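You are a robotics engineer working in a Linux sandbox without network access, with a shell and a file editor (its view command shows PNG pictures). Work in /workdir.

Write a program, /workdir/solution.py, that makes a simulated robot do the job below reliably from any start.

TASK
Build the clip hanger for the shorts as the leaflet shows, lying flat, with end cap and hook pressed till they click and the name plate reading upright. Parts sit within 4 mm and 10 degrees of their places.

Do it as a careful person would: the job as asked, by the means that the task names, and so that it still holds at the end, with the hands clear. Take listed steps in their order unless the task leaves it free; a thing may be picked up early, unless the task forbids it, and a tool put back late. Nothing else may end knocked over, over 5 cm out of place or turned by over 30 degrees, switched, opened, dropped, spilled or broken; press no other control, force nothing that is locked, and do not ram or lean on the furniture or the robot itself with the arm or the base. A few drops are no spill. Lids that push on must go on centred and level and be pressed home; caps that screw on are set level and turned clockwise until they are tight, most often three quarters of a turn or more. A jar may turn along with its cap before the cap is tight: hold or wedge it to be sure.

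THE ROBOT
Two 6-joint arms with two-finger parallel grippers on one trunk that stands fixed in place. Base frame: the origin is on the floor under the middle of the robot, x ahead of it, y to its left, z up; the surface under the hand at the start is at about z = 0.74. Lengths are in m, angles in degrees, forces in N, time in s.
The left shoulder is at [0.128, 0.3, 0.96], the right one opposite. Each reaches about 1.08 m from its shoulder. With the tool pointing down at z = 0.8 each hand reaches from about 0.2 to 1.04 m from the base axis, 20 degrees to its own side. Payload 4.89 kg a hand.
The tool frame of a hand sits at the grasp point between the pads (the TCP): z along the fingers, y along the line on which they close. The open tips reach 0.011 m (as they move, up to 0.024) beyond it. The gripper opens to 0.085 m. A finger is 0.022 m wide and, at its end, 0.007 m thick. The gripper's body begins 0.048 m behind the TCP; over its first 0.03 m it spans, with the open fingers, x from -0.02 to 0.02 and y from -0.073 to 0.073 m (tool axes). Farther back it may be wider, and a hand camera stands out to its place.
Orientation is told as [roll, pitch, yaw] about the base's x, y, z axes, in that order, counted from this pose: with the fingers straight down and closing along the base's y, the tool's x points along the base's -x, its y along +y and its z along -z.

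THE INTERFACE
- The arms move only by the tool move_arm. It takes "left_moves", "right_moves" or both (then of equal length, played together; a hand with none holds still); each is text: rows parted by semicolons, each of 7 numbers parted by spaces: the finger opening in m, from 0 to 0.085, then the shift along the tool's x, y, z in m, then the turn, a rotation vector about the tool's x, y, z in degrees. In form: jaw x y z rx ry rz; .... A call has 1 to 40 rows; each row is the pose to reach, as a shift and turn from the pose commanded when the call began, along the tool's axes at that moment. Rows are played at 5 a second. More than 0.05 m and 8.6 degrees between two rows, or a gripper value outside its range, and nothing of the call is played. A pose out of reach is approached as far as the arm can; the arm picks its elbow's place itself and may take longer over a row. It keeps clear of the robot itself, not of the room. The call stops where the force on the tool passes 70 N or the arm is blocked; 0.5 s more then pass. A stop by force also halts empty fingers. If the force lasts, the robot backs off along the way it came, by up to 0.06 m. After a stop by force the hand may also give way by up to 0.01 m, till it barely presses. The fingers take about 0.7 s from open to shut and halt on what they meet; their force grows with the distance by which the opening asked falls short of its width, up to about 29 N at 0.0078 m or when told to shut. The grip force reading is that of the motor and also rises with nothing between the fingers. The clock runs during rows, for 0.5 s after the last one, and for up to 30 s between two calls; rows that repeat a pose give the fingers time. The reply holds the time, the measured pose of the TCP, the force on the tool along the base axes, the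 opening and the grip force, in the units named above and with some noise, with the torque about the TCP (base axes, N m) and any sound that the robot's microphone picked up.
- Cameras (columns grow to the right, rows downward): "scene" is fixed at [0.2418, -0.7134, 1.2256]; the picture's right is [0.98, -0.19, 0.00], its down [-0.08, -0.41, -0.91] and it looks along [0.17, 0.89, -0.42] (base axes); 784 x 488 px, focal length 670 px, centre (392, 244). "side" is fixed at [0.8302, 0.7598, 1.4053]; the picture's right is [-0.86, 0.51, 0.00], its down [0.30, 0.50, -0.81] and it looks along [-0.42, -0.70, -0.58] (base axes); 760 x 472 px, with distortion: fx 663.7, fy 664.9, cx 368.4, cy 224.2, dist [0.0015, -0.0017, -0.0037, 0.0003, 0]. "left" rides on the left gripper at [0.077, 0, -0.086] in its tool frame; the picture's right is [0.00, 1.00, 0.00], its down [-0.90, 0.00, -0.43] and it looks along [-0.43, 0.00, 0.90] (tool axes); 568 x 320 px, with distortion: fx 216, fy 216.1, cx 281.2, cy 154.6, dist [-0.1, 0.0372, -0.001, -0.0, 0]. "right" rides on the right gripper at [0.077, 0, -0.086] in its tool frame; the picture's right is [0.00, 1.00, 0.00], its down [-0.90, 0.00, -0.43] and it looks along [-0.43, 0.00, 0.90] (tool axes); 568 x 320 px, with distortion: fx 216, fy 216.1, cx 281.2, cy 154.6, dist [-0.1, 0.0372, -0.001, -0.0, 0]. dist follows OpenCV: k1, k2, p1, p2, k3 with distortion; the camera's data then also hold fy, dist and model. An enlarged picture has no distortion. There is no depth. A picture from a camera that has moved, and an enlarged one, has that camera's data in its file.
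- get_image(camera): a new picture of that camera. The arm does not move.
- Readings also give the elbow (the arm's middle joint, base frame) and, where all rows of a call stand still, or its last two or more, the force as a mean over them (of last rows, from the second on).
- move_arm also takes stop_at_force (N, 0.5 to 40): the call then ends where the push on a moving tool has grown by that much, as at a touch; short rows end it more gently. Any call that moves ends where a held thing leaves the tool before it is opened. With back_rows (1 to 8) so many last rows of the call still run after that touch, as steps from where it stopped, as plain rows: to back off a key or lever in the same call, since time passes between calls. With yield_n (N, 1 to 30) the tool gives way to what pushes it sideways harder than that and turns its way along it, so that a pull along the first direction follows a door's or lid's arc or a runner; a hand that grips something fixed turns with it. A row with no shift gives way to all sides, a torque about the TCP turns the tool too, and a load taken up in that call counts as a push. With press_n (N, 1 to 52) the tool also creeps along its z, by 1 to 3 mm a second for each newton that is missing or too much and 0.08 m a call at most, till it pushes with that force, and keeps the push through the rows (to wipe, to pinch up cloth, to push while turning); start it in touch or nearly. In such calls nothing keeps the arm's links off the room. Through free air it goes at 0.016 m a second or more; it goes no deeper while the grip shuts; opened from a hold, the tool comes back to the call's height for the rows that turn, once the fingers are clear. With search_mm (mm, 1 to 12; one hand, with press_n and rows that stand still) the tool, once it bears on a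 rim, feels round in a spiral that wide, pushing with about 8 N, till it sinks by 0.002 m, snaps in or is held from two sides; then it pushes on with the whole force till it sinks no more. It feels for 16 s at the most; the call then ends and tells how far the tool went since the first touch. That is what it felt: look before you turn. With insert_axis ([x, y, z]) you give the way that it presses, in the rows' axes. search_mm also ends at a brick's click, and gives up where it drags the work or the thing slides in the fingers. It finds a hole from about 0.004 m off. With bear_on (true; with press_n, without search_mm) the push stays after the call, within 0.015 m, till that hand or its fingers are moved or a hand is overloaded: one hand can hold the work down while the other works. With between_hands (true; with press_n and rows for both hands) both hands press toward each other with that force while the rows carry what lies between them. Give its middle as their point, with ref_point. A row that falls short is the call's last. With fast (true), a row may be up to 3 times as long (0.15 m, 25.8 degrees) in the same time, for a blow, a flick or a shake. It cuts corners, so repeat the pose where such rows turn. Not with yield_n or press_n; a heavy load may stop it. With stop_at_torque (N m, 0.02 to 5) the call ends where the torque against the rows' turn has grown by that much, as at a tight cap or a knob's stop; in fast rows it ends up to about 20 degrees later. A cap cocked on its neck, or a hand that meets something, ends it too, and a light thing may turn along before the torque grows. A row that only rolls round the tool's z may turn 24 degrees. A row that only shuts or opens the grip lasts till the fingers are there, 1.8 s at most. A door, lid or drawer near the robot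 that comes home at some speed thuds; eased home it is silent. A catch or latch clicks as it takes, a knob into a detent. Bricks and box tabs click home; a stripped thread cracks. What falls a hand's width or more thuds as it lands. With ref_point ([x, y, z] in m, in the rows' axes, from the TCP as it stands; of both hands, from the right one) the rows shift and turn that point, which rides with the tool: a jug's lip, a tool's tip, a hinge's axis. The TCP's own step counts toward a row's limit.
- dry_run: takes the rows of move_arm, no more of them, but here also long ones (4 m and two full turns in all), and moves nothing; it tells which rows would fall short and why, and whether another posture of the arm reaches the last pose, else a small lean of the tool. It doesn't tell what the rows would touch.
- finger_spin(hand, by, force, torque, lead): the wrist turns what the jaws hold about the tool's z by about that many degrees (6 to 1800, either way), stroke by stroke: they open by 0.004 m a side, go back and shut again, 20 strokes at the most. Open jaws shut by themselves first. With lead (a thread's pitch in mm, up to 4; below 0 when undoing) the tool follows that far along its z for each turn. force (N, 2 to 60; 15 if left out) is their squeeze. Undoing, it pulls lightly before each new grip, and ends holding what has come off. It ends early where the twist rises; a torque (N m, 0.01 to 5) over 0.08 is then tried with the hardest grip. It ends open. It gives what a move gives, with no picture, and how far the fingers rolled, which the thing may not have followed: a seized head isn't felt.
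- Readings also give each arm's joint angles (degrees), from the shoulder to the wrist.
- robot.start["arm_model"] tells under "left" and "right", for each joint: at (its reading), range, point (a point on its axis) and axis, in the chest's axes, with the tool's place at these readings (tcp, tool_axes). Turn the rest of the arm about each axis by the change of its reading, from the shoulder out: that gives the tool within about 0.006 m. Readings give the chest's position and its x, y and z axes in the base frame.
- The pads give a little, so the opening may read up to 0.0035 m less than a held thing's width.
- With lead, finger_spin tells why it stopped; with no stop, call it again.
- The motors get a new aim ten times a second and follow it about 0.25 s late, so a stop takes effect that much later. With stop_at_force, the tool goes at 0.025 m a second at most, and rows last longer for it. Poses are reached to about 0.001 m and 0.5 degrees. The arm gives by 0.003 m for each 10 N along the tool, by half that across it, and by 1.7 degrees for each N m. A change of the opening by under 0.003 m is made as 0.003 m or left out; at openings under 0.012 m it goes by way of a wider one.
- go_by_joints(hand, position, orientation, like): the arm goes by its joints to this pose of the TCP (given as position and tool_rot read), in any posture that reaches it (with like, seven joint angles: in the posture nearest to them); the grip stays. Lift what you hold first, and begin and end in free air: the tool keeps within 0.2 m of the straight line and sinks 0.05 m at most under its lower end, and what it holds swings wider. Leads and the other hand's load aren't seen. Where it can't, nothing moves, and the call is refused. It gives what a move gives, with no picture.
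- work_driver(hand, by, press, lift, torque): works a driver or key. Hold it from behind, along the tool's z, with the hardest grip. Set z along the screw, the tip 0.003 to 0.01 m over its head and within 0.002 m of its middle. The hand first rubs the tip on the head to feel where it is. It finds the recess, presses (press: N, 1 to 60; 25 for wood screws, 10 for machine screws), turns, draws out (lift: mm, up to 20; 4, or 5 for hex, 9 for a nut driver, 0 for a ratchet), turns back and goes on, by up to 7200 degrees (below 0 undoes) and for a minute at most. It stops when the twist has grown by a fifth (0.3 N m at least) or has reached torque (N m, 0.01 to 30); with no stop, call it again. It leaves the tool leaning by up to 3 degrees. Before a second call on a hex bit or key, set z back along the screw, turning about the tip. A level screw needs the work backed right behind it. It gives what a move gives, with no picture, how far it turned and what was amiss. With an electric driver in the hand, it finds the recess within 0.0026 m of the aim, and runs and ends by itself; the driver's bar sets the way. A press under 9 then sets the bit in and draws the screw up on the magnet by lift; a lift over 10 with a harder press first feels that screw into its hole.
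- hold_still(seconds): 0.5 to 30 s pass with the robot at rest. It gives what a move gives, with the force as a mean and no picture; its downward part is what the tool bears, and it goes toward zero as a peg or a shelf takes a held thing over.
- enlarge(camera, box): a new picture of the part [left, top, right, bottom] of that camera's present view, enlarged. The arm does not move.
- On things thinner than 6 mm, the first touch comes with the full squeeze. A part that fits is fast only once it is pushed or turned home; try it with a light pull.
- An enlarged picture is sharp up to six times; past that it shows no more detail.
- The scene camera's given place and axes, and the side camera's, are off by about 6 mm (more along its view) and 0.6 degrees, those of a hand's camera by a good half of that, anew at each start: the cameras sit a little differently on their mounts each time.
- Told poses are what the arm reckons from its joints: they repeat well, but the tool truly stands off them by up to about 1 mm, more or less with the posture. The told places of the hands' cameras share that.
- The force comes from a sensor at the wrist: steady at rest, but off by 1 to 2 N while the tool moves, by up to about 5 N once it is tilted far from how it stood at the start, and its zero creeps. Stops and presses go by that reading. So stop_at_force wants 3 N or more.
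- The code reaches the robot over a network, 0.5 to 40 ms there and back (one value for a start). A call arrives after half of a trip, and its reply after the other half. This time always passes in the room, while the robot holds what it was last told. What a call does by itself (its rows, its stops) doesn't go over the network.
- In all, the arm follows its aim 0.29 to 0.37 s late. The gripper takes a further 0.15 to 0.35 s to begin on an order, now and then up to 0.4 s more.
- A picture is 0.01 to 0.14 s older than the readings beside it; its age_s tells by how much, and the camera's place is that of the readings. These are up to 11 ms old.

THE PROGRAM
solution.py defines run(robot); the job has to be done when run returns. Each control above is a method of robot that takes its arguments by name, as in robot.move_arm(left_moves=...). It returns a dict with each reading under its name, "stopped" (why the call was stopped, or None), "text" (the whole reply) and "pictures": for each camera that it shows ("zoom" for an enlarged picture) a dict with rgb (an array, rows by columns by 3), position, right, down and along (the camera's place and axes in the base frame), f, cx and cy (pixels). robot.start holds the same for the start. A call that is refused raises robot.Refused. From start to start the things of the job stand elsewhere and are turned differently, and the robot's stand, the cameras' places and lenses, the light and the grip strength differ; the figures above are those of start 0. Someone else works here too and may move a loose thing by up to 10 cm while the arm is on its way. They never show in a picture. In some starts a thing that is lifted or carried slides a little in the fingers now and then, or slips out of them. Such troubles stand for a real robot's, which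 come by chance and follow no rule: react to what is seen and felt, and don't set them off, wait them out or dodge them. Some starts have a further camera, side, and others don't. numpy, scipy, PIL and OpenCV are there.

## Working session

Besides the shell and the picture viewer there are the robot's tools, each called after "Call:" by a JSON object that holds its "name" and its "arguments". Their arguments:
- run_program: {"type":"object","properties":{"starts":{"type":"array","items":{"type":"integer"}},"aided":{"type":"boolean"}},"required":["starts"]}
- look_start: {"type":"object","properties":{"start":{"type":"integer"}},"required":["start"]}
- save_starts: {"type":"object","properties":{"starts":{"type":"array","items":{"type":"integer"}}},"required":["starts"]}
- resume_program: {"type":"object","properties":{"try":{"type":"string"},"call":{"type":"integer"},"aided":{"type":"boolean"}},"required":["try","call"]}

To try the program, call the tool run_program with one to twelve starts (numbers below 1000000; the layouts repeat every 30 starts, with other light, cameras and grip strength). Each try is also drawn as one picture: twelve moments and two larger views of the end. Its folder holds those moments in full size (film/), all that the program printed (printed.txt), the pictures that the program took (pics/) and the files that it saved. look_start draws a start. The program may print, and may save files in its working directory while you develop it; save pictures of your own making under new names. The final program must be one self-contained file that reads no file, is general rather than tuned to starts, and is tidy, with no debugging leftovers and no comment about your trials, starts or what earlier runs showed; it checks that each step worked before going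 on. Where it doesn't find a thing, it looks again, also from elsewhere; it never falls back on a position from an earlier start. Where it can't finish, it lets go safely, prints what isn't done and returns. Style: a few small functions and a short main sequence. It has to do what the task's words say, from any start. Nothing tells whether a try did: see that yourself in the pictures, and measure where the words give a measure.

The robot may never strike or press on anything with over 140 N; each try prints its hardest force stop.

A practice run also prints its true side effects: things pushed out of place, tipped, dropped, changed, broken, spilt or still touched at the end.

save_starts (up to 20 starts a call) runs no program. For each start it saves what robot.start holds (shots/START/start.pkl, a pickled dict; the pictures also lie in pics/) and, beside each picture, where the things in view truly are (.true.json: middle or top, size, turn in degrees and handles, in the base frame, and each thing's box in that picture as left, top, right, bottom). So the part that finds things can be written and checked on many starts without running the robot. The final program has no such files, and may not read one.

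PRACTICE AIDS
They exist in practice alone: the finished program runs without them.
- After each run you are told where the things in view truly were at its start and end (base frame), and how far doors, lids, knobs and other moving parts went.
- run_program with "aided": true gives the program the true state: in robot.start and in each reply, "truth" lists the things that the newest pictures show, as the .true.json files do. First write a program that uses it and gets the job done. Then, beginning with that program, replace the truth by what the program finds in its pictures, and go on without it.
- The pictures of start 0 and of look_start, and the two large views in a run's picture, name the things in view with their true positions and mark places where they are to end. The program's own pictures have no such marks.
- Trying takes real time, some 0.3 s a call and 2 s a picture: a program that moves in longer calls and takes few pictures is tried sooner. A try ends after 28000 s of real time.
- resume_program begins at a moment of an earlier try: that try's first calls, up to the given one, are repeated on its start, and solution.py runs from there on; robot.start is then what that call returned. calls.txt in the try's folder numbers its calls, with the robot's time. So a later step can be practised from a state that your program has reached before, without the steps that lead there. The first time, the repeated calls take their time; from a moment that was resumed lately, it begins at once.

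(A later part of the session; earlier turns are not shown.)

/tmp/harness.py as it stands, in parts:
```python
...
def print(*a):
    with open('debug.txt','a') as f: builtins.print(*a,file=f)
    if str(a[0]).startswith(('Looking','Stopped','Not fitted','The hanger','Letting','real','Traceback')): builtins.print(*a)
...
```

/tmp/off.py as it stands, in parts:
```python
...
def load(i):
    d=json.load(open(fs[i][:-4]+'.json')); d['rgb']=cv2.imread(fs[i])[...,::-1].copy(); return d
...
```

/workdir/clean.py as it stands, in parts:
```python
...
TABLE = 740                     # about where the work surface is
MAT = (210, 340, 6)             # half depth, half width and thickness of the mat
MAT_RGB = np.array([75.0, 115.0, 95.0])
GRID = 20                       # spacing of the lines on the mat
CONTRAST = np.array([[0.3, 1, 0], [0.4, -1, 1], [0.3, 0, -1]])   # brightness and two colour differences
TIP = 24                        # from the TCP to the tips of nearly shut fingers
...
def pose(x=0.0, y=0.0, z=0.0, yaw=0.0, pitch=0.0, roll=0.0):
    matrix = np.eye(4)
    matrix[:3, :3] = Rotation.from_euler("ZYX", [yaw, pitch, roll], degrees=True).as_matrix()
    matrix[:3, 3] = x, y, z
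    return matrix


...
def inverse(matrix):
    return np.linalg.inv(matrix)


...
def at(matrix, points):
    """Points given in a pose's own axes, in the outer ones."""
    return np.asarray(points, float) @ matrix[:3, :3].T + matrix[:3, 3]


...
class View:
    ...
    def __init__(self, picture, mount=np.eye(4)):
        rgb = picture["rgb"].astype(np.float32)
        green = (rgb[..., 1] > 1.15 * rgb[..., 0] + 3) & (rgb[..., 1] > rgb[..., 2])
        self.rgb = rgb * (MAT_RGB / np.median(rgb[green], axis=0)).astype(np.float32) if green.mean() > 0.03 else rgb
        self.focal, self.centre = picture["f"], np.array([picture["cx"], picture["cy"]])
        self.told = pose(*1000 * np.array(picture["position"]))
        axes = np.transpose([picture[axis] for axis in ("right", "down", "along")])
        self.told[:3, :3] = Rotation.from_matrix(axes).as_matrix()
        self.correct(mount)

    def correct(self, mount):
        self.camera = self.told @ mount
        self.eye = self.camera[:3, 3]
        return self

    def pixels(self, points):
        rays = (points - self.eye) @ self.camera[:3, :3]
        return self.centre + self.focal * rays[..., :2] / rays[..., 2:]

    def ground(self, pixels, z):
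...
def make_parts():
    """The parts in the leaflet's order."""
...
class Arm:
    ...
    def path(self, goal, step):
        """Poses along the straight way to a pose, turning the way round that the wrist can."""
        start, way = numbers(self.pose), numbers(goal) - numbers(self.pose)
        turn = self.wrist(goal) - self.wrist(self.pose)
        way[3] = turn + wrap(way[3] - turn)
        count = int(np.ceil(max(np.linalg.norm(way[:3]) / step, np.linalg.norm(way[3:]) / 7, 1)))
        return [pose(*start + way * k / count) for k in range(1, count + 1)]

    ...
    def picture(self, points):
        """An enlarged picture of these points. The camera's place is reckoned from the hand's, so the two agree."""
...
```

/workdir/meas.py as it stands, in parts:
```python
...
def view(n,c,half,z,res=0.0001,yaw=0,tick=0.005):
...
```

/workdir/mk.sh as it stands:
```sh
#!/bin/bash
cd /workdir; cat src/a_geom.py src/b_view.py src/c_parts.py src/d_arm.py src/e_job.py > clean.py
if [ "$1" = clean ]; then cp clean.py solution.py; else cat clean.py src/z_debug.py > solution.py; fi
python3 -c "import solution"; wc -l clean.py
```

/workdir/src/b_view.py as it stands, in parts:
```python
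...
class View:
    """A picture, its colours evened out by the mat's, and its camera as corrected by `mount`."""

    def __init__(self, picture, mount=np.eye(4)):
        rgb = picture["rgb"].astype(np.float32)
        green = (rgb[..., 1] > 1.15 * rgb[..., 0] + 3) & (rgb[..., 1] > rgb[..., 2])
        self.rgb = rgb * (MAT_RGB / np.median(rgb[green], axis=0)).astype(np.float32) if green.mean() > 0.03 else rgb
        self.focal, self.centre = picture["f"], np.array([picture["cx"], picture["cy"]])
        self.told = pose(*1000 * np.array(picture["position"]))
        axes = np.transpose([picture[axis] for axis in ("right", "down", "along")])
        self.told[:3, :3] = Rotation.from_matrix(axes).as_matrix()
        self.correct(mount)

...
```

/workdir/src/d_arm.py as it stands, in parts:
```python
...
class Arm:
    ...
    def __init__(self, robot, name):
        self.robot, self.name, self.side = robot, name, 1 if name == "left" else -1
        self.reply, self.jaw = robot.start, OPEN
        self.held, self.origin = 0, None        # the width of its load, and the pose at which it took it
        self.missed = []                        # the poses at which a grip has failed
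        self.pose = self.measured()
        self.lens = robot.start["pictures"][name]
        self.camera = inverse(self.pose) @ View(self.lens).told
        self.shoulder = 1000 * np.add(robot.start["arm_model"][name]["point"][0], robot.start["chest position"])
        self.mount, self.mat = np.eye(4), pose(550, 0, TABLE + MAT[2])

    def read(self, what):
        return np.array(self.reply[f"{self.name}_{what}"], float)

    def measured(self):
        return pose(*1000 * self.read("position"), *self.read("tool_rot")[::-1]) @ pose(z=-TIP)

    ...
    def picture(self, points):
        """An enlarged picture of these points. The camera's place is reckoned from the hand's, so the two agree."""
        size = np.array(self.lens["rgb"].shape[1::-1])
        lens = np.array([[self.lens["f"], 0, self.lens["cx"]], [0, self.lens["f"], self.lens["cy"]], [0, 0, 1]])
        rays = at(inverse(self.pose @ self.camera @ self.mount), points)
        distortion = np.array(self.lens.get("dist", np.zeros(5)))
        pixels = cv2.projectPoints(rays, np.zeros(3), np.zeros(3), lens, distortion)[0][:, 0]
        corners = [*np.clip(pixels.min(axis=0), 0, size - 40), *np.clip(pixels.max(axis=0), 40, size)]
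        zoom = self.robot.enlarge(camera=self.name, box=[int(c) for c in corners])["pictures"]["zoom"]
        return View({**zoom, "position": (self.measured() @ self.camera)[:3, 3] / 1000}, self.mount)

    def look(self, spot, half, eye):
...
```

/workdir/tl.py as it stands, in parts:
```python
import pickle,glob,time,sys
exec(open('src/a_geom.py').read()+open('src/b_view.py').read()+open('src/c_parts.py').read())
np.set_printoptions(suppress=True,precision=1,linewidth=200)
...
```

```bash
cd /workdir; python - <<'E'
p='src/b_view.py'; s=open(p).read()
s=s.replace('''    """A picture, its colours evened out by the mat's, and its camera as corrected by `mount`."""

    def __init__(self, picture, mount=np.eye(4)):''','''    """A picture, its colours evened out by the mat's or else by `gain`, and its camera as corrected by `mount`."""

    def __init__(self, picture, mount=np.eye(4), gain=1):''')
s=s.replace('''        self.rgb = rgb * (MAT_RGB / np.median(rgb[green], axis=0)).astype(np.float32) if green.mean() > 0.03 else rgb
''','''        self.gain = MAT_RGB / np.median(rgb[green], axis=0) if green.mean() > 0.03 else gain
        self.rgb = np.float32(rgb * self.gain)
''')
open(p,'w').write(s)
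p='src/d_arm.py'; s=open(p).read()
s=s.replace('''        self.mount, self.mat = np.eye(4), pose(550, 0, TABLE + MAT[2])
''','''        self.mount, self.gain, self.mat = np.eye(4), 1, pose(550, 0, TABLE + MAT[2])
''')
s=s.replace('''        return View({**zoom, "position": (self.measured() @ self.camera)[:3, 3] / 1000}, self.mount)
''','''        view = View({**zoom, "position": (self.measured() @ self.camera)[:3, 3] / 1000}, self.mount, self.gain)
        self.gain = view.gain
        return view
''')
open(p,'w').write(s)
E
cat src/z_debug.py; cat /tmp/mz.py; cat /tmp/sv.py; ls runs | tail -30; ls runs/056_start1040/pics | grep zoom | grep png | wc -l
```

```text
# ================= debugging aids (not part of the final program)
import pickle, time, traceback
np.set_printoptions(suppress=True, precision=1, linewidth=200)
NAME={'frame':'wooden hanger frame','sleeve':'non-slip sleeve','rod':'hanger rod','right clip':'waistband clip','left clip':'waistband clip','hook':'swivel hook','end cap':'rod end cap','cube':'size cube','name plate':'name plate'}
LOG={'finds':[],'truth':{}}
VERBOSE=True
import builtins
def print(*a):
    with open('debug.txt','a') as f: builtins.print(*a,file=f)
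    if str(a[0]).startswith(('Looking','Stopped','Not fitted','The hanger','Letting','real','Traceback')): builtins.print(*a)
def _note(r):
    if isinstance(r,dict) and r.get('truth'):
        LOG['last']=r['truth']
def _true(part,truth):
    c=[t for t in truth if t['name']==NAME[part.name]]
    if not c: return None
    return min(c,key=lambda t:np.linalg.norm(np.array(t['centre'][:2])*1000-part.place[:2,3]))
def _tstr(t): return 'unseen' if t is None else f"{np.array(t['centre'])*1000} yaw {t['yaw']} tilt {t['tilt']} z {np.array(t['foot_top_z'])*1000}"
_move=Arm.move
def move(self,goal,**k):
    r=_move(self,goal,**k); _note(self.reply); LOG['n']=LOG.get('n',0)+1
    e=numbers(inverse(goal)@self.measured())
    if not k.get('loaded') and 'press_n' not in k and (np.linalg.norm(self.read('force'))>5 or (k.get('rest',1) and np.linalg.norm(e[:3])>2.5 and not r)):
        print(f"   AUDIT t{self.reply['t']:.0f} {self.name} {numbers(goal)} err {e} F {self.read('force')} T {np.array2string(self.read('torque'),precision=2)} {k} {traceback.extract_stack()[-3].name}/{traceback.extract_stack()[-2].name} | {self.reply['text'][:120]!r}")
    if r or k.get('loaded') or 'heard' in self.reply or 'press_n' in k or (VERBOSE and ('stop_at_force' in k or k.get('jaw')==0)):
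        print(f"      t{self.reply['t']:.0f} {self.name} {numbers(goal)} err {np.array2string(e,precision=2)} F {self.read('force')} T {np.array2string(self.read('torque'),precision=2)} w {self.opening():.1f} {self.reply.get('heard','')} {str(r)[:70] if r else ''}")
    return r
Arm.move=move
_pic=Arm.picture
def picture(self,points):
    rb=self.robot
    class R:
        def enlarge(_,**k):
            r=rb.enlarge(**k); _note(r); LOG.setdefault('pics',[]).append((r['pictures']['zoom'],self.mount)); return r
    self.robot=R()
    try: return _pic(self,points)
    finally: self.robot=rb
Arm.picture=picture
_match,_refine=match,refine
def match(*a):
    r=_match(*a); LOG['score']=r[0]
    if a[4]==2: print(f'   survey {a[1].name} {r[0]:.2f} {numbers(r[1])[[0,1,3]]}')
    return r
_rw=right_way
def right_way(*a):
    r=_rw(*a); LOG["agree"]=r[1]; return r
def refine(*a,**k):
    r=_refine(*a,**k); LOG.setdefault('ref',[]).append(r); return r
_find=find
def find(bench,arm,part):
    LOG['ref']=[]; n=len(LOG.get('pics',[])); before=part.place
    try: _find(bench,arm,part)
    finally:
        t=_true(part,LOG.get('last',[]))
        print(f"  find {part.name} ({arm.name}) pic {n} sc {LOG.get("score",0):.2f} ag {LOG.get("agree",0):.2f}{" TIPPED" if part.tipped else ""}",*[f'{numbers(p)} {s:.2f}' for p,s in LOG['ref']],'| true',_tstr(t), '| seat err', numbers(inverse(bench.frame.place@part.seat)@part.place)[[0,1,3]] if part.seated and part is not bench.frame else '')
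        LOG['finds'].append((part.name,arm.name,n,len(LOG.get('pics',[])),before,part.place,arm.mat,t,part.seated,[(o.name,o.place) for o in bench.others(part)]))
_sf=shortfall
def shortfall(bench):
    r=_sf(bench); t=[t for t in LOG.get('last',[]) if t['name']=='hanger rod']
    tr=-(inverse(bench.frame.place@bench.named('rod').seat)@np.append(1000*np.array(t[0]['centre']),1))[0] if t else None
    print(f"  shortfall pic {len(LOG['pics'])-1} {r} true {tr}"); LOG.setdefault('short',[]).append((len(LOG['pics'])-1,bench.frame.place,r,tr)); return r
_cal=Arm.calibrate
def calibrate(self,mat):
    _cal(self,mat); print(self.name,'mount',np.round(numbers(self.mount),2).tolist(),'mat',np.round(numbers(self.mat),2).tolist())
Arm.calibrate=calibrate
def _wrap(name):
    f=globals()[name]
    def g(bench,*a):
        p=[x for x in a if isinstance(x,Part)]
        print(f"{name} {p[0].name if p else ''} t={bench.right.reply['t']:.0f}/{bench.left.reply['t']:.0f}")
        return f(bench,*a)
    globals()[name]=g
for n in ('set_in','thread','press_cap','press_hook','lay_aside','survey'): _wrap(n)
_run=run
def run(robot):
    t0=time.time()
    try: _run(robot)
    except Exception: print(traceback.format_exc()[-600:]); builtins.print(traceback.format_exc()[-400:])
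    print('real',round(time.time()-t0),'moves',LOG.get('n'),'pics',len(LOG.get('pics',[])))
    pickle.dump(LOG,open('log.pkl','wb'))
import sys,glob,cv2,numpy as np
ims=[]
run=sys.argv[2]
fs=sorted(glob.glob(f'runs/{run}/pics/*zoom*.png'))
for i in sys.argv[3].split(','):
    im=cv2.imread(fs[int(i)]); s=min(568/im.shape[1],330/im.shape[0]); im=cv2.resize(im,None,fx=s,fy=s)
    im=np.pad(im,((0,330-im.shape[0]),(0,568-im.shape[1]),(0,0))); cv2.putText(im,f'{i} {fs[int(i)].split("/")[-1]}',(5,20),0,0.6,(0,0,255),2); ims.append(im)
while len(ims)%3: ims.append(ims[0]*0)
cv2.imwrite(sys.argv[1],np.vstack([np.hstack(ims[i:i+3]) for i in range(0,len(ims),3)]))
import sys,pickle,numpy as np,cv2,re
sys.path.insert(0,'/workdir')
from clean import *
out=[]
for a in sys.argv[2:]:
    run,i=a.split(':'); i=int(i)
    L=pickle.load(open(f'runs/{run}/log.pkl','rb'))
    views=[View(p,m) for p,m in L['pics'][i:i+6]]
    mat=L['finds'][0][6]
    f=raster(mat@pose(0,0,8),330,620,1.5)
    im=np.nan_to_num(mosaic(views,f))[::-1,::-1].clip(0,255).astype(np.uint8).copy()
    cv2.rectangle(im,(int((620-530)/1.5),int((330-260)/1.5)),(int((620+530)/1.5),int((330+248)/1.5)),(255,255,0),1)
    cv2.putText(im,a,(5,20),0,0.6,(255,255,0),2)
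    out.append(im)
while len(out)%2: out.append(out[0]*0)
cv2.imwrite(sys.argv[1],np.vstack([np.hstack(out[i:i+2]) for i in range(0,len(out),2)])[...,::-1])
054_start220
054_start390
054_start393
054_start394
054_start395
054_start401
055_start421
055_start423
055_start424
055_start430
055_start434
055_start435
055_start438
055_start440
055_start443
055_start447
055_start448
055_start450
056_start1020
056_start1021
056_start1027
056_start1029
056_start1030
056_start1035
056_start1040
056_start1041
056_start1045
056_start1046
056_start1047
056_start1048
120
```

```bash
cd /workdir; ./mk.sh; python /tmp/mz.py /tmp/a.png 056_start1040 39,40,41; python /tmp/off.py 2>&1 | tail -32; python - <<'E'
import pickle,sys,numpy as np,cv2
sys.path.insert(0,'/workdir')
from clean import *
ims=[]
for r in ('053_start416','053_start393','055_start443','055_start430'):
    try: L=pickle.load(open(f'runs/{r}/log.pkl','rb'))
    except Exception as e: print(e); continue
    for i in (15,18):
        v=View(*L['pics'][i]); print(r,i,v.gain,v.rgb.shape)
        im=cv2.resize(v.rgb.clip(0,255).astype(np.uint8),(480,270)); cv2.putText(im,f'{r} {i}',(5,20),0,0.6,(255,0,0),2); ims.append(im)
while len(ims)%4: ims.append(ims[0]*0)
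cv2.imwrite('/tmp/b.png',np.vstack([np.hstack(ims[i:i+4]) for i in range(0,len(ims),4)])[...,::-1])
E
```

```text
1021 clean.py
gain [1.23 1.16 1.09]
table [167. 164. 147.] grey 0.7421515
-0.37734342 [ 552.5  -495.    746.   -116.25    0.      0.  ] 0.4745762711864407
table [205.33 190.51 160.51] grey 0.0
0.6907525 [ 552.5  -495.    746.   -116.25    0.      0.  ] 0.4661016949152542
053_start390 [203. 194. 163.] r-b 0.21 grey 0.00 wood 0.00 [245. 226. 190.] r-b 0.24 grey 0.00 wood 0.00
053_start391 [226. 213. 179.] r-b 0.22 grey 0.00 wood 0.00 [222. 209. 176.] r-b 0.22 grey 0.01 wood 0.00
053_start393 [205. 195. 163.] r-b 0.22 grey 0.00 wood 0.00 [205. 205. 182.] r-b 0.12 grey 0.71 wood 0.00
053_start394 [230. 213. 179.] r-b 0.24 grey 0.00 wood 0.00 [224. 211. 178.] r-b 0.22 grey 0.00 wood 0.00
053_start395 [232. 213. 180.] r-b 0.24 grey 0.00 wood 0.00 [241. 220. 184.] r-b 0.26 grey 0.00 wood 0.00
053_start397 [206. 196. 161.] r-b 0.24 grey 0.00 wood 0.00 [234. 223. 189.] r-b 0.21 grey 0.01 wood 0.00
053_start399 [223. 209. 175.] r-b 0.23 grey 0.00 wood 0.00 [236. 217. 185.] r-b 0.24 grey 0.00 wood 0.00
053_start401 [236. 213. 176.] r-b 0.28 grey 0.00 wood 0.00 [244. 223. 187.] r-b 0.26 grey 0.00 wood 0.00
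053_start406 [239. 217. 183.] r-b 0.26 grey 0.00 wood 0.00 [251. 229. 196.] r-b 0.24 grey 0.00 wood 0.00
053_start412 [218. 206. 173.] r-b 0.22 grey 0.00 wood 0.00 [236. 218. 184.] r-b 0.24 grey 0.00 wood 0.00
053_start416 [204. 195. 164.] r-b 0.21 grey 0.01 wood 0.00 [167. 172. 171.] r-b -0.02 grey 1.00 wood 0.00
053_start418 [218. 208. 176.] r-b 0.21 grey 0.01 wood 0.00 [233. 215. 184.] r-b 0.23 grey 0.00 wood 0.00
055_start421 [218. 208. 174.] r-b 0.22 grey 0.00 wood 0.00 [237. 220. 187.] r-b 0.23 grey 0.01 wood 0.00
055_start423 [234. 214. 177.] r-b 0.27 grey 0.00 wood 0.00 [234. 219. 187.] r-b 0.22 grey 0.00 wood 0.00
055_start424 [222. 209. 176.] r-b 0.22 grey 0.00 wood 0.00 [230. 215. 182.] r-b 0.22 grey 0.00 wood 0.00
055_start430 [204. 195. 163.] r-b 0.21 grey 0.01 wood 0.00 [212. 207. 175.] r-b 0.18 grey 0.17 wood 0.00
055_start434 [234. 210. 178.] r-b 0.26 grey 0.00 wood 0.00 [224. 212. 177.] r-b 0.23 grey 0.00 wood 0.00
055_start435 [218. 203. 171.] r-b 0.23 grey 0.01 wood 0.00 [228. 213. 181.] r-b 0.22 grey 0.00 wood 0.00
055_start438 [235. 215. 182.] r-b 0.24 grey 0.00 wood 0.00 [249. 225. 189.] r-b 0.27 grey 0.00 wood 0.00
055_start440 [213. 201. 168.] r-b 0.23 grey 0.03 wood 0.00 [224. 213. 183.] r-b 0.20 grey 0.01 wood 0.00
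055_start443 [215. 203. 169.] r-b 0.23 grey 0.00 wood 0.00 [210. 205. 178.] r-b 0.16 grey 0.35 wood 0.00
055_start447 [211. 200. 168.] r-b 0.22 grey 0.01 wood 0.00 [236. 219. 185.] r-b 0.23 grey 0.03 wood 0.00
055_start448 [216. 205. 170.] r-b 0.23 grey 0.00 wood 0.00 [230. 214. 183.] r-b 0.22 grey 0.00 wood 0.00
055_start450 [227. 207. 174.] r-b 0.26 grey 0.00 wood 0.00 [263. 236. 198.] r-b 0.28 grey 0.00 wood 0.00
053_start416 15 [0.96153846 1.00877193 1.0326087 ] (319, 568, 3)
053_start416 18 [0.65789474 0.67647059 0.67137809] (319, 568, 3)
053_start393 15 [1.05633803 1.07476636 1.04395604] (319, 568, 3)
053_start393 18 [0.80645161 0.8041958  0.76      ] (319, 568, 3)
055_start443 15 [0.94936709 0.95833333 0.9047619 ] (319, 568, 3)
055_start443 18 [0.82417582 0.83941606 0.81896552] (319, 568, 3)
055_start430 15 [0.98684211 1.05504587 1.04395604] (319, 568, 3)
055_start430 18 [0.83333333 0.88461538 0.84821429] (319, 568, 3)
```

View /tmp/a.png

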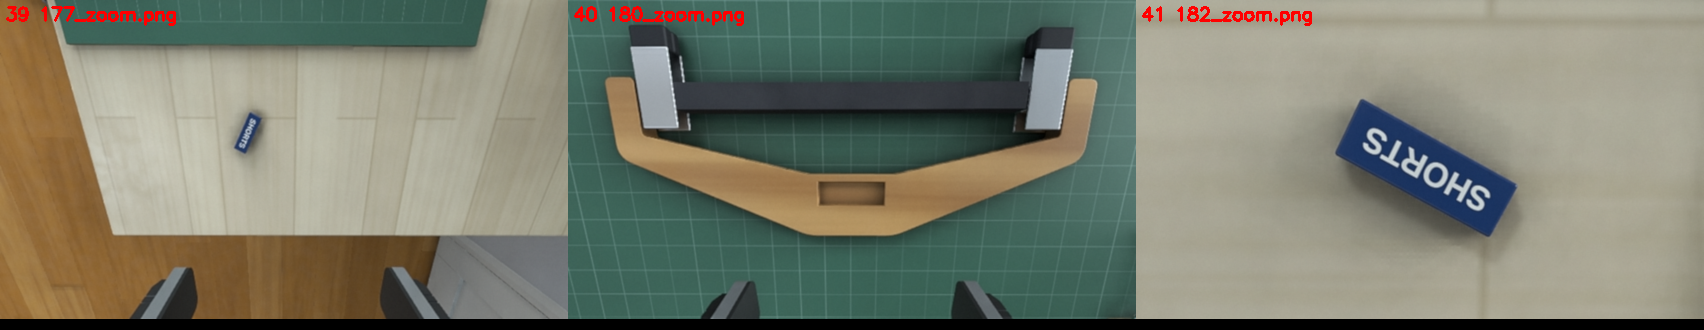

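View /tmp/b.png

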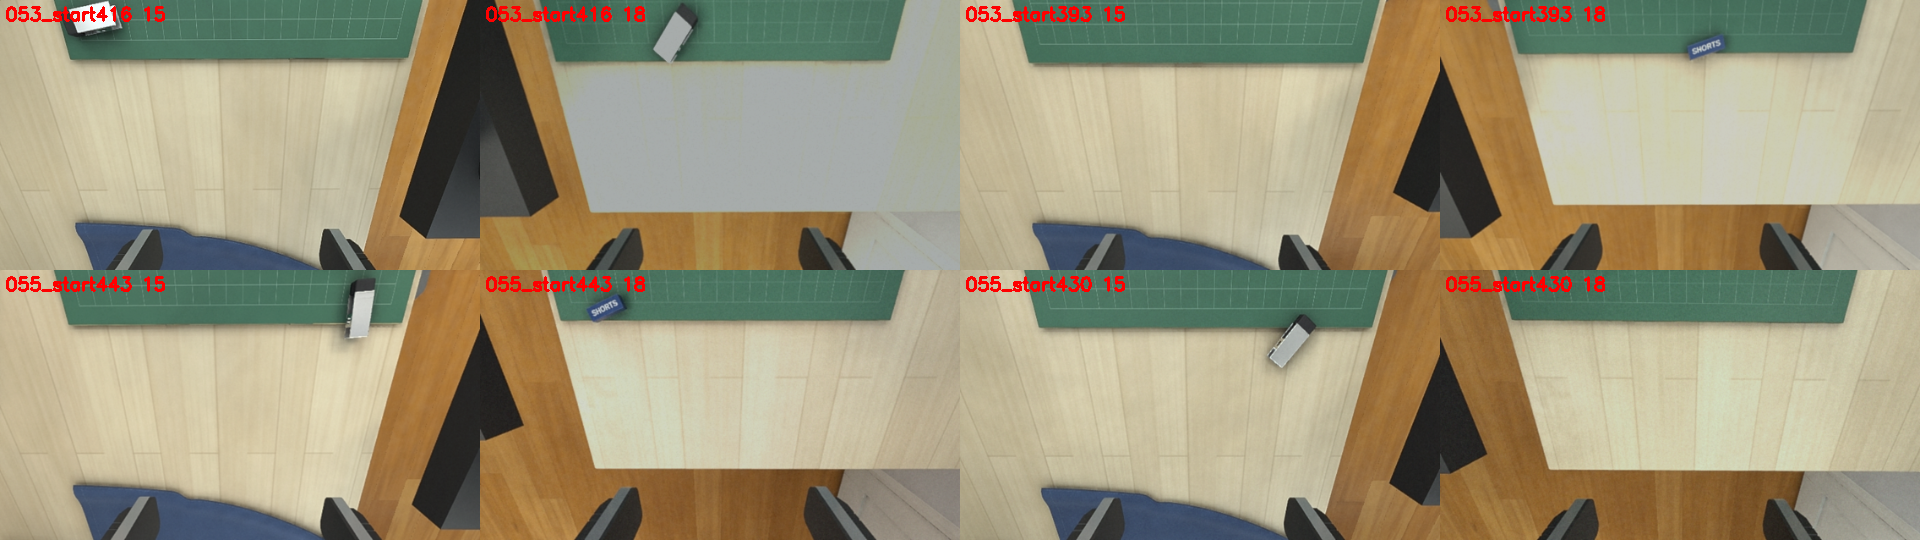

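```bash
cd /workdir; python /tmp/sv.py /tmp/a.png 053_start416:13 053_start393:13 055_start443:13 055_start421:13; python - <<'E'
import pickle,sys,glob,numpy as np
sys.path.insert(0,'/workdir')
from clean import *
import json,cv2
g=[]
for r in sorted(glob.glob('runs/05[2-6]_start*')):
    fs=sorted(glob.glob(r+'/pics/*zoom*.png'))
    out=[]
    for i in (13,16):
        try:
            d=json.load(open(fs[i][:-4]+'.json')); d['rgb']=cv2.imread(fs[i])[...,::-1].copy()
            out.append(float(np.mean(View(d).gain)))
        except Exception as e: out.append(np.nan)
    g.append(out)
g=np.array(g); print(len(g)); print(np.sort(g[:,0]).round(2)); print(np.sort(g[:,1]).round(2))
E
```

```text
54
[0.74 0.93 0.95 0.97 0.97 0.97 0.99 1.   1.   1.   1.   1.01 1.01 1.02
 1.03 1.04 1.04 1.04 1.04 1.04 1.07 1.07 1.09 1.11 1.11 1.11 1.12 1.13
 1.14 1.15 1.17 1.17 1.18 1.18 1.19 1.23 1.23 1.24 1.26 1.26 1.26 1.26
 1.26 1.26 1.27 1.29 1.35 1.35 1.36 1.38 1.39 1.49 1.51 1.53]
[0.64 0.67 0.72 0.89 0.89 0.9  0.97 0.97 0.98 0.98 1.   1.01 1.02 1.03
 1.03 1.04 1.05 1.06 1.08 1.09 1.1  1.11 1.12 1.16 1.16 1.16 1.17 1.18
 1.18 1.19 1.2  1.2  1.2  1.2  1.2  1.21 1.21 1.24 1.24 1.25 1.26 1.26
 1.27 1.29 1.29 1.35 1.39 1.4  1.4  1.44 1.55 1.61 1.62 1.65]
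```

View /tmp/a.png

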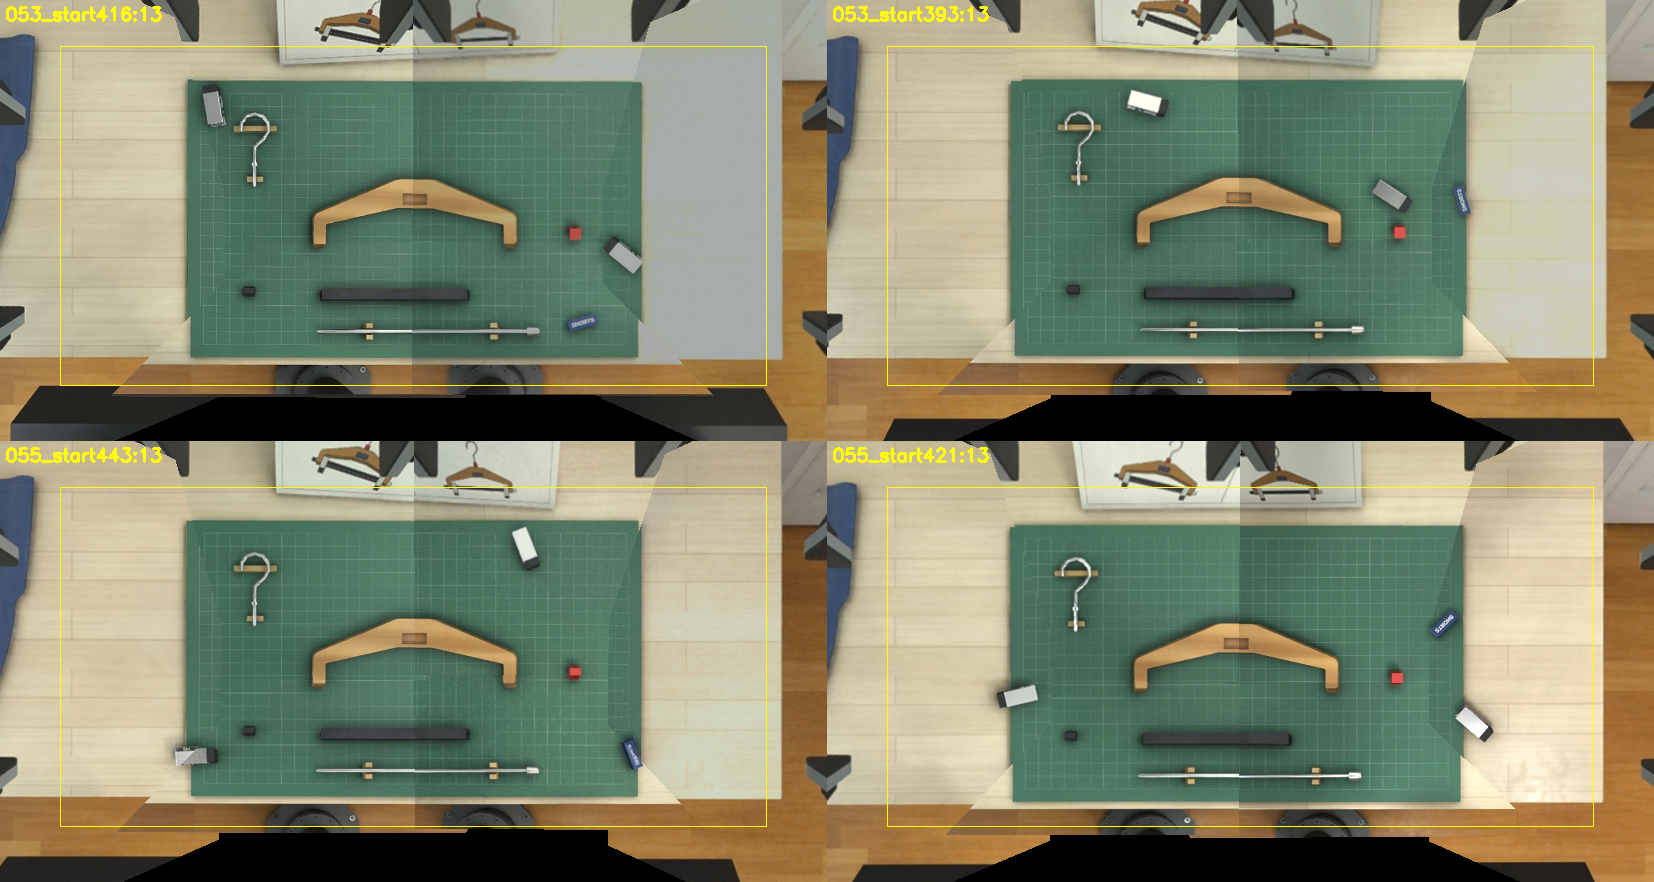

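```bash
cd /workdir; cat > /tmp/offm.py <<'E'
import pickle,sys,glob,numpy as np
sys.path.insert(0,'/workdir')
from clean import *
np.set_printoptions(suppress=True,precision=1,linewidth=200)
P={p.name:p for p in make_parts()}
for r in sorted(glob.glob(sys.argv[1])):
    try: L=pickle.load(open(r+'/log.pkl','rb'))
    except Exception: continue
    lines=[l for l in open(r+'/debug.txt') if l.startswith('  find ')]
    for f,l in zip(L['finds'],lines):
        name,arm,n0,n1,before,place,mat,t,seated,oth=f
        if t is None: continue
        c=np.array(t['centre'])*1000
        rel=at(inverse(mat),c)
        if abs(rel[1])>350:
            v=View(*L['pics'][n0])
            print(r[5:],name,arm,'pic',n0,'rel',rel[:2],'gain',np.round(np.mean(v.gain),2),l.split('pic')[1].split('[')[0][4:],l.split('|')[0][-6:],'err',(place[:3,3]-c))
E
python /tmp/offm.py 'runs/05[1-5]_start*'
```

```text
051_start20 left clip left pic 25 rel [ 92.4 404.9] gain 1.1 sc 0.97 ag 0.73   0.96  err [ 0.2  1.1 -0.6]
051_start20 left clip left pic 32 rel [150.4 417.8] gain 1.1 sc 0.97 ag 0.73   0.87  err [ 0.2  1.5 -0.6]
051_start27 right clip right pic 22 rel [-110.5 -381.9] gain 1.07 sc 0.96 ag 0.78   0.91  err [-0.7  1.3 -0.9]
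051_start50 left clip left pic 25 rel [ 95.7 403.1] gain 1.14 sc 0.97 ag 0.74   0.97  err [0.  0.6 1.2]
051_start50 name plate right pic 29 rel [ -50.5 -351.9] gain 1.24 sc 0.77 ag 0.82   0.95  err [-0.  -0.2 -3.4]
052_start390 right clip right pic 29 rel [-180.6 -479.8] gain 1.1 sc 0.34 ag 0.26 TIPPED   0.28  err [-49.9 357.7   6.9]
052_start390 right clip right pic 36 rel [-180.6 -479.8] gain 1.14 sc 0.11 ag 0.04 TIPPED   0.22  err [204.4 118.    6.9]
052_start390 right clip right pic 43 rel [-180.6 -479.8] gain 1.08 sc 0.04 ag 0.21 TIPPED   0.20  err [196.4 116.    6.9]
052_start390 right clip right pic 53 rel [-180.6 -479.8] gain 1.13 sc 0.33 ag 0.25 TIPPED   0.27  err [-49.9 357.7   6.9]
052_start390 right clip right pic 60 rel [-180.6 -479.8] gain 1.18 sc 0.11 ag 0.04 TIPPED   0.25  err [206.4 118.    6.9]
052_start390 right clip right pic 67 rel [-180.6 -479.8] gain 1.16 sc 0.04 ag 0.22 TIPPED   0.25  err [196.4 118.    6.9]
052_start390 right clip right pic 91 rel [-180.6 -479.8] gain 1.13 sc 0.04 ag 0.01 TIPPED   0.34  err [194.4 114.    6.9]
052_start390 right clip right pic 98 rel [-180.6 -479.8] gain 1.06 sc 0.33 ag -0.07 TIPPED   0.29  err [-49.9 357.7   6.9]
052_start391 right clip right pic 18 rel [ -88.1 -356.7] gain 1.04 sc 0.99 ag 0.86   0.72  err [ 1.5 -0.6 -3.3]
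052_start391 right clip right pic 30 rel [  34.8 -382.1] gain 1.07 sc 0.98 ag 0.76   0.99  err [0.2 0.3 0.7]
052_start391 end cap left pic 54 rel [-183.   411.5] gain 0.95 sc 0.14 ag 0.57 TIPPED   0.42  err [ -39.4 -611.7    6.5]
052_start391 end cap left pic 61 rel [-183.   411.5] gain 1.01 sc 0.02 ag 0.02 TIPPED   0.11  err [ 121.6 -287.2    6.5]
052_start391 end cap left pic 68 rel [-183.   411.5] gain 1.0 sc 0.63 ag 0.38 TIPPED   0.56  err [-0.3  0.  -1.2]
052_start391 end cap left pic 69 rel [-183.   411.5] gain 1.0 sc 0.64 ag 0.39 TIPPED   0.58  err [-0.3  0.  -1.2]
052_start391 end cap left pic 76 rel [-183.   411.5] gain 1.12 sc 0.16 ag 0.58 TIPPED   0.42  err [ -39.4 -611.7    6.5]
052_start391 end cap left pic 83 rel [-183.   411.5] gain 0.96 sc 0.04 ag 0.00 TIPPED   0.15  err [ 148.1 -443.1    6.5]
052_start391 end cap left pic 90 rel [-183.   411.5] gain 1.0 sc 0.63 ag 0.38 TIPPED   0.56  err [-0.5 -0.4 -1.2]
052_start391 end cap left pic 91 rel [-183.   411.5] gain 1.0 sc 0.64 ag 0.39 TIPPED   0.58  err [-0.4 -0.3 -1.2]
052_start391 end cap left pic 98 rel [-184.   410.5] gain 0.97 sc 0.01 ag 0.00 TIPPED   0.10  err [ 152.7 -314.1    6.5]
052_start391 end cap left pic 105 rel [-184.   410.5] gain 0.95  sc 0.01 ag 0.00 TIPPED   0.24  err [ 152.7 -312.1    6.5]
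052_start391 end cap left pic 112 rel [-184.   410.5] gain 1.0  sc 0.62 ag 0.38 TIPPED   0.55  err [-0.6  0.2 -1.2]
052_start391 end cap left pic 113 rel [-184.   410.5] gain 1.0  sc 0.65 ag 0.38 TIPPED   0.58  err [-0.6  0.2 -1.2]
052_start393 name plate right pic 38 rel [  -3.7 -377. ] gain 0.97 sc 0.73 ag 0.84   0.82  err [-0.2  0.1 -0.8]
052_start394 right clip right pic 30 rel [-114.1 -371. ] gain 1.2 sc 0.98 ag 0.78   0.99  err [1.  0.2 0.6]
052_start394 left clip left pic 33 rel [-93.  362.3] gain 1.32 sc 0.97 ag 0.66   0.86  err [-0.5 -0.3 -1.3]
052_start394 name plate right pic 37 rel [ -15.1 -365. ] gain 1.31 sc 0.78 ag 0.78   1.00  err [1.3 0.5 0.6]
052_start394 end cap left pic 46 rel [ -6. 368.] gain 1.23 sc 0.92 ag 0.60   0.84  err [ 0.3  0.8 -1.5]
052_start395 end cap left pic 47 rel [  2.1 362. ] gain 1.33 sc 0.92 ag 0.63   0.84  err [0.1 0.6 0.1]
052_start395 end cap left pic 54 rel [-37.9 392. ] gain 1.27 sc 0.93 ag 0.58   0.84  err [0.5 0.1 0.1]
052_start397 right clip right pic 30 rel [-151.3 -410.9] gain 1.45 sc 0.96 ag 0.84   0.97  err [ 0.8  0.4 -0.3]
052_start397 right clip right pic 31 rel [-151.3 -410.9] gain 1.0 sc 0.96 ag 0.80   0.97  err [ 0.7  0.3 -0.3]
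052_start397 left clip left pic 35 rel [114.9 378.7] gain 1.24 sc 0.97 ag 0.78   0.91  err [-0.1 -0.3 -0.5]
052_start397 end cap left pic 46 rel [-141.1  385.3] gain 1.26 sc 0.96 ag 0.65   0.84  err [ 0.6  0.1 -0.7]
052_start397 end cap left pic 47 rel [-141.1  385.3] gain 1.21 sc 0.95 ag 0.63   0.84  err [ 0.6  0.2 -0.7]
052_start399 right clip right pic 29 rel [-158.5 -372.2] gain 1.28 sc 0.96 ag 0.73   0.96  err [-0.4  0.4 -0.6]
052_start399 right clip right pic 30 rel [-158.5 -372.2] gain 1.38 sc 0.96 ag 0.76   0.97  err [-0.3  0.1 -0.6]
052_start401 right clip right pic 30 rel [  97.3 -395.2] gain 1.58 sc 0.98 ag 0.67   0.97  err [ 0.1  1.2 -0.1]
052_start406 left clip left pic 42 rel [-21.7 392. ] gain 1.38 sc 0.96 ag 0.59   0.85  err [ 0.6 -0.2 -0.3]
052_start406 name plate right pic 46 rel [ -11.7 -369. ] gain 1.44 sc 0.76 ag 0.79   1.00  err [-0.6 -0.6  0.4]
052_start406 end cap left pic 55 rel [-131.7  420.1] gain 1.0 sc 0.93 ag 0.60   0.84  err [-0.2  0.1 -0.5]
052_start406 end cap left pic 56 rel [-131.7  420.1] gain 1.0 sc 0.94 ag 0.58   0.85  err [-0.1 -0.2 -0.5]
052_start412 right clip right pic 30 rel [  -1.8 -359. ] gain 1.16 sc 0.98 ag 0.73   0.85  err [ 0.2 -0.7 -2.5]
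052_start412 left clip left pic 41 rel [-60.2 389.1] gain 1.21 sc 0.97 ag 0.71   0.72  err [ 0.3 -0.2 -0.4]
052_start412 end cap left pic 53 rel [-181.2  357.4] gain 1.25 sc 0.94 ag 0.66   0.84  err [-0.3  0.1 -0.6]
052_start412 end cap left pic 54 rel [-181.2  357.4] gain 1.24 sc 0.94 ag 0.69   0.84  err [-0.2  0.1 -0.6]
052_start412 name plate right pic 82 rel [-176.  -455.6] gain 1.0 sc 0.65 ag 0.80   1.00  err [ 0.4 -0.4  0.5]
052_start412 name plate right pic 83 rel [-176.  -455.6] gain 1.0 sc 0.70 ag 0.80   1.00  err [ 0.6 -0.4  0.5]
052_start416 right clip left pic 29 rel [-180.5  413.8] gain 0.93 sc 0.32 ag 0.27 TIPPED   0.28  err [ -48.  -316.     5.9]
052_start416 left clip left pic 55 rel [-180.5  413.8] gain 1.0 sc 0.96 ag 0.79   0.96  err [1.  0.4 0.4]
052_start416 left clip left pic 56 rel [-180.5  413.8] gain 1.0 sc 0.95 ag 0.79   0.92  err [0.9 0.7 0.4]
053_start390 right clip right pic 33 rel [-132.9 -491. ] gain 1.0 sc 0.87 ag 0.84   0.92  err [0.  0.7 0.4]
053_start390 right clip right pic 34 rel [-132.9 -491. ] gain 1.0 sc 0.87 ag 0.83   0.91  err [0.1 0.5 0.4]
053_start390 name plate right pic 102 rel [ 117.1 -393. ] gain 1.22  sc 0.75 ag 0.81   1.00  err [0.1 0.  0.4]
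053_start391 right clip right pic 20 rel [ -87.5 -356.9] gain 1.09 sc 0.99 ag 0.85   0.76  err [ 1.2 -0.4 -3.9]
053_start391 right clip right pic 42 rel [ -86.5 -355.9] gain 1.03 sc 0.99 ag 0.85   0.78  err [ 0.5  0.4 -3.9]
053_start391 left clip left pic 45 rel [-182.2  442.3] gain 1.0 sc 0.55 ag 0.76   0.84  err [-0.2 -0.2 -0.6]
053_start391 left clip left pic 46 rel [-182.2  442.3] gain 1.0 sc 0.48 ag 0.73 TIPPED   0.73  err [-0.2  0.3 -0.6]
053_start391 name plate right pic 71 rel [  25.5 -353. ] gain 1.08 sc 0.78 ag 0.81   0.92  err [ 0.3  0.3 -3.9]
053_start393 right clip right pic 34 rel [-167.5 -365.8] gain 0.97 sc 0.97 ag 0.77   0.86  err [-0.4 -0.1 -0.2]
053_start393 right clip right pic 35 rel [-167.5 -365.8] gain 0.92 sc 0.97 ag 0.79   0.85  err [-0.4  0.3 -0.2]
053_start393 left clip left pic 39 rel [  9.5 392. ] gain 1.03 sc 0.97 ag 0.72   0.75  err [ 0.2  0.  -0.6]
053_start393 name plate right pic 43 rel [  -5.5 -383. ] gain 0.89 sc 0.74 ag 0.79   1.00  err [-0.1  0.1 -0.2]
053_start394 right clip right pic 33 rel [ -39.1 -357.9] gain 1.17 sc 0.99 ag 0.77   0.91  err [ 0.8 -0.3 -2.2]
053_start394 left clip left pic 36 rel [-36.  387.1] gain 1.29 sc 0.97 ag 0.70   0.85  err [ 0.5 -0.7 -1.3]
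053_start394 name plate right pic 60 rel [-120.2 -386.6] gain 1.15 sc 0.75 ag 0.80   1.00  err [ 0.6 -0.2  1.8]
053_start395 right clip right pic 33 rel [ -24.5 -395. ] gain 1.43 sc 0.97 ag 0.79   0.82  err [-0.5  1.  -0.1]
053_start395 left clip left pic 36 rel [-139.6  400.2] gain 1.32 sc 0.97 ag 0.77   0.85  err [ 0.2 -0.2  0.1]
053_start395 left clip left pic 37 rel [-139.6  400.2] gain 1.3 sc 0.97 ag 0.75   0.85  err [ 0.1 -0.3  0.1]
053_start395 name plate right pic 62 rel [-125.5 -399.8] gain 1.46 sc 0.76 ag 0.78   0.99  err [ 0.4  0.6 -0.1]
053_start395 name plate right pic 63 rel [-125.5 -399.8] gain 1.57 sc 0.76 ag 0.78   1.00  err [ 0.3  0.8 -0.1]
053_start397 right clip right pic 33 rel [-156.1 -355. ] gain 1.61 sc 0.98 ag 0.90   0.78  err [ 0.7 -0.9 -4.7]
053_start397 right clip right pic 34 rel [-156.1 -355. ] gain 1.56 sc 0.99 ag 0.90   0.75  err [ 0.5 -0.8 -4.7]
053_start397 name plate right pic 64 rel [ 103.9 -361. ] gain 1.17 sc 0.69 ag 0.70   0.64  err [ 1.4 -1.4 -2.7]
053_start399 right clip right pic 34 rel [  14.1 -367. ] gain 1.12 sc 0.97 ag 0.76   0.89  err [-0.5  0.3  0.2]
053_start399 right clip right pic 43 rel [ -50.9 -387. ] gain 1.08 sc 0.97 ag 0.74   0.81  err [ 0.  -0.2  0.2]
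053_start399 left clip left pic 46 rel [  2.3 358. ] gain 1.14 sc 0.96 ag 0.76   0.78  err [-0.5 -0.6 -3.9]
053_start399 end cap left pic 68 rel [-161.7  382.1] gain 0.97 sc 0.95 ag 0.74   0.82  err [ 0.1 -0.1 -1.1]
053_start399 end cap left pic 69 rel [-161.7  382.1] gain 1.02 sc 0.95 ag 0.72   0.84  err [ 0.1  0.  -1.1]
053_start399 name plate right pic 82 rel [-163.9 -391.1] gain 1.24 sc 0.77 ag 0.78   0.68  err [-0.1 -0.3  0.2]
053_start399 name plate right pic 83 rel [-163.9 -391.1] gain 1.25 sc 0.76 ag 0.78   0.67  err [-0.4 -0.3  0.2]
053_start401 right clip right pic 33 rel [   5.3 -361. ] gain 1.6 sc 0.95 ag 0.75   0.84  err [0.2 1.6 0.2]
053_start401 left clip left pic 36 rel [-153.1  353. ] gain 1.23 sc 0.98 ag 0.76   0.87  err [ 1.   0.9 -4.1]
053_start401 left clip left pic 37 rel [-153.1  353. ] gain 1.29 sc 0.99 ag 0.78   0.79  err [ 1.3  0.9 -4.1]
053_start406 right clip right pic 33 rel [  17.1 -374. ] gain 1.57 sc 0.96 ag 0.72   0.97  err [-0.  -0.   0.1]
053_start406 left clip left pic 36 rel [-157.5  468.2] gain 1.0 sc 0.95 ag 0.57   0.84  err [-0.9  0.3 -0.4]
053_start406 left clip left pic 37 rel [-157.5  468.2] gain 1.0 sc 0.94 ag 0.56   0.85  err [-0.7  0.4 -0.4]
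053_start412 right clip right pic 34 rel [-176.3 -456.9] gain 1.0 sc 0.94 ag 0.81   0.95  err [ 0.2 -0.4 -0.4]
053_start412 right clip right pic 35 rel [-176.3 -456.9] gain 1.0 sc 0.95 ag 0.81   0.94  err [ 0.2 -0.5 -0.4]
053_start412 left clip left pic 58 rel [ 62.4 399.9] gain 1.03 sc 0.97 ag 0.75   0.96  err [-0.6 -0.6 -0.3]
053_start412 name plate right pic 84 rel [  26.7 -352. ] gain 1.19 sc 0.80 ag 0.78   1.00  err [ 0.2 -0.2 -3.4]
053_start416 right clip right pic 34 rel [  19.6 -362. ] gain 0.75 sc 0.84 ag 0.94   0.65  err [-0.1  0.2 -3.8]
053_start416 left clip left pic 37 rel [ 79.7 383.1] gain 1.04 sc 0.97 ag 0.72   0.97  err [0.5 0.8 0.3]
053_start418 left clip left pic 48 rel [-132.1  480.2] gain 1.0 sc 0.58 ag 0.65 TIPPED   0.65  err [ 1.2  1.  -0.2]
053_start418 left clip left pic 49 rel [-132.1  480.2] gain 1.0 sc 0.55 ag 0.63 TIPPED   0.66  err [ 1.2  1.3 -0.2]
053_start418 end cap left pic 62 rel [ 96.6 350.8] gain 1.1 sc 0.95 ag 0.68   0.73  err [ 1.3  2.8 -3.4]
053_start418 end cap left pic 71 rel [ 94.7 360.8] gain 1.14 sc 0.91 ag 0.59   0.84  err [ 1.  -0.2 -0.4]
053_start418 end cap left pic 80 rel [ 90.7 362.8] gain 1.15 sc 0.90 ag 0.59   0.84  err [ 0.8  0.7 -0.4]
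055_start421 right clip right pic 24 rel [ -94.7 -351.1] gain 1.23 sc 0.99 ag 0.83   0.80  err [ 1.  -1.  -4.3]
055_start421 right clip right pic 25 rel [ -94.7 -351.1] gain 1.31 sc 0.99 ag 0.82   0.78  err [ 1.4 -1.  -4.3]
055_start430 left clip left pic 27 rel [-113.7  358.1] gain 1.07 sc 0.99 ag 0.84   0.63  err [-0.4  0.8 -4.5]
055_start430 left clip left pic 28 rel [-113.7  358.1] gain 0.97 sc 0.99 ag 0.82   0.68  err [-0.4  0.9 -4.5]
055_start430 left clip left pic 37 rel [-121.7  361.1] gain 1.0 sc 0.99 ag 0.83   0.75  err [-0.5  1.  -4.5]
055_start430 left clip left pic 38 rel [-121.7  361.1] gain 1.0 sc 0.99 ag 0.81   0.79  err [-0.2  1.1 -4.5]
055_start440 left clip left pic 36 rel [ 95.6 403.1] gain 1.03 sc 0.97 ag 0.74   0.96  err [-0.1  0.5  0.5]
055_start440 left clip left pic 37 rel [ 95.6 403.1] gain 1.08 sc 0.95 ag 0.75   0.97  err [0.1 0.6 0.5]
055_start440 name plate right pic 42 rel [ -50.2 -352. ] gain 1.2 sc 0.77 ag 0.82   1.00  err [ 0.6 -0.6 -2.7]
055_start447 right clip right pic 24 rel [-110.1 -380. ] gain 1.1 sc 0.97 ag 0.78   0.91  err [-0.5  0.6  0. ]
055_start447 right clip right pic 25 rel [-110.1 -380. ] gain 1.15 sc 0.97 ag 0.77   0.96  err [-0.2  0.7  0. ]
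```

```bash
cd /workdir; python - <<'E'
p='src/b_view.py'; s=open(p).read()
old=s[s.index('        rgb = picture["rgb"]'):s.index('    def correct')]
new='''        self.focal, self.centre = picture["f"], np.array([picture["cx"], picture["cy"]])
        self.told = pose(*1000 * np.array(picture["position"]))
        axes = np.transpose([picture[axis] for axis in ("right", "down", "along")])
        self.told[:3, :3] = Rotation.from_matrix(axes).as_matrix()
        self.correct(mount)
        r, g, b = np.moveaxis(rgb := np.float32(picture["rgb"]), -1, 0)
        green = (g > 1.15 * r + 3) & (g > b)
        self.gain = MAT_RGB / np.median(rgb[green], axis=0) if green.mean() > 0.03 else gain
        self.rgb = np.float32(rgb * self.gain)
        # what is burnt out and wider than any part is the table: it gets its tint back, so as not to pass for grey
        patch = np.ones([int(30 * self.focal / (self.eye[2] - TABLE)) | 1] * 2)
        burnt = cv2.morphologyEx(np.uint8((r > 240) & (b > 205)), cv2.MORPH_OPEN, patch) > 0
        self.rgb[burnt] = self.rgb[burnt][:, 2:] * TABLE_TINT

'''
s=s.replace(old,new); open(p,'w').write(s)
p='src/a_geom.py'; s=open(p).read()
s=s.replace('''MAT_RGB = np.array([75.0, 115.0, 95.0])
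''','''MAT_RGB = np.array([75.0, 115.0, 95.0])
TABLE_TINT = (1.27, 1.19, 1)    # the table's red, green and blue, as shares of its blue
''')
open(p,'w').write(s)
E
./mk.sh; cat > /tmp/bright.py <<'E'
import pickle,sys,glob,numpy as np,json,cv2
sys.path.insert(0,'/workdir')
from clean import *
seen={}
for r in sorted(glob.glob('runs/0[3-5]*_start*')):
    st=r.split('start')[1]
    if st in seen: continue
    try:
        fs=sorted(glob.glob(r+'/pics/*zoom*.png'))
        out=[]
        for i in (2,8):
            d=json.load(open(fs[i][:-4]+'.json')); d['rgb']=cv2.imread(fs[i])[...,::-1].copy(); out.append(round(float(np.mean(View(d).gain)),2))
        seen[st]=(r,out)
    except Exception as e: pass
print(len(seen))
for st,(r,o) in seen.items():
    if min(o)<0.88: print(r,o,int(st)%30)
E
python /tmp/bright.py;  python /tmp/sv.py /tmp/a.png 053_start416:13 053_start393:13 055_start443:13 053_start416:27
```

```text
1026 clean.py
192
runs/035_start155 [1.0, 0.87] 5
runs/036_start184 [0.9, 0.7] 4
runs/042_start218 [0.84, 0.96] 8
runs/044_start247 [0.9, 0.74] 7
runs/046_start307 [0.82, 0.88] 7
runs/046_start345 [0.87, 1.1] 15
runs/047_start337 [1.19, 0.85] 7
runs/052_start416 [1.01, 0.67] 26
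runs/055_start443 [0.8, 0.94] 23
```

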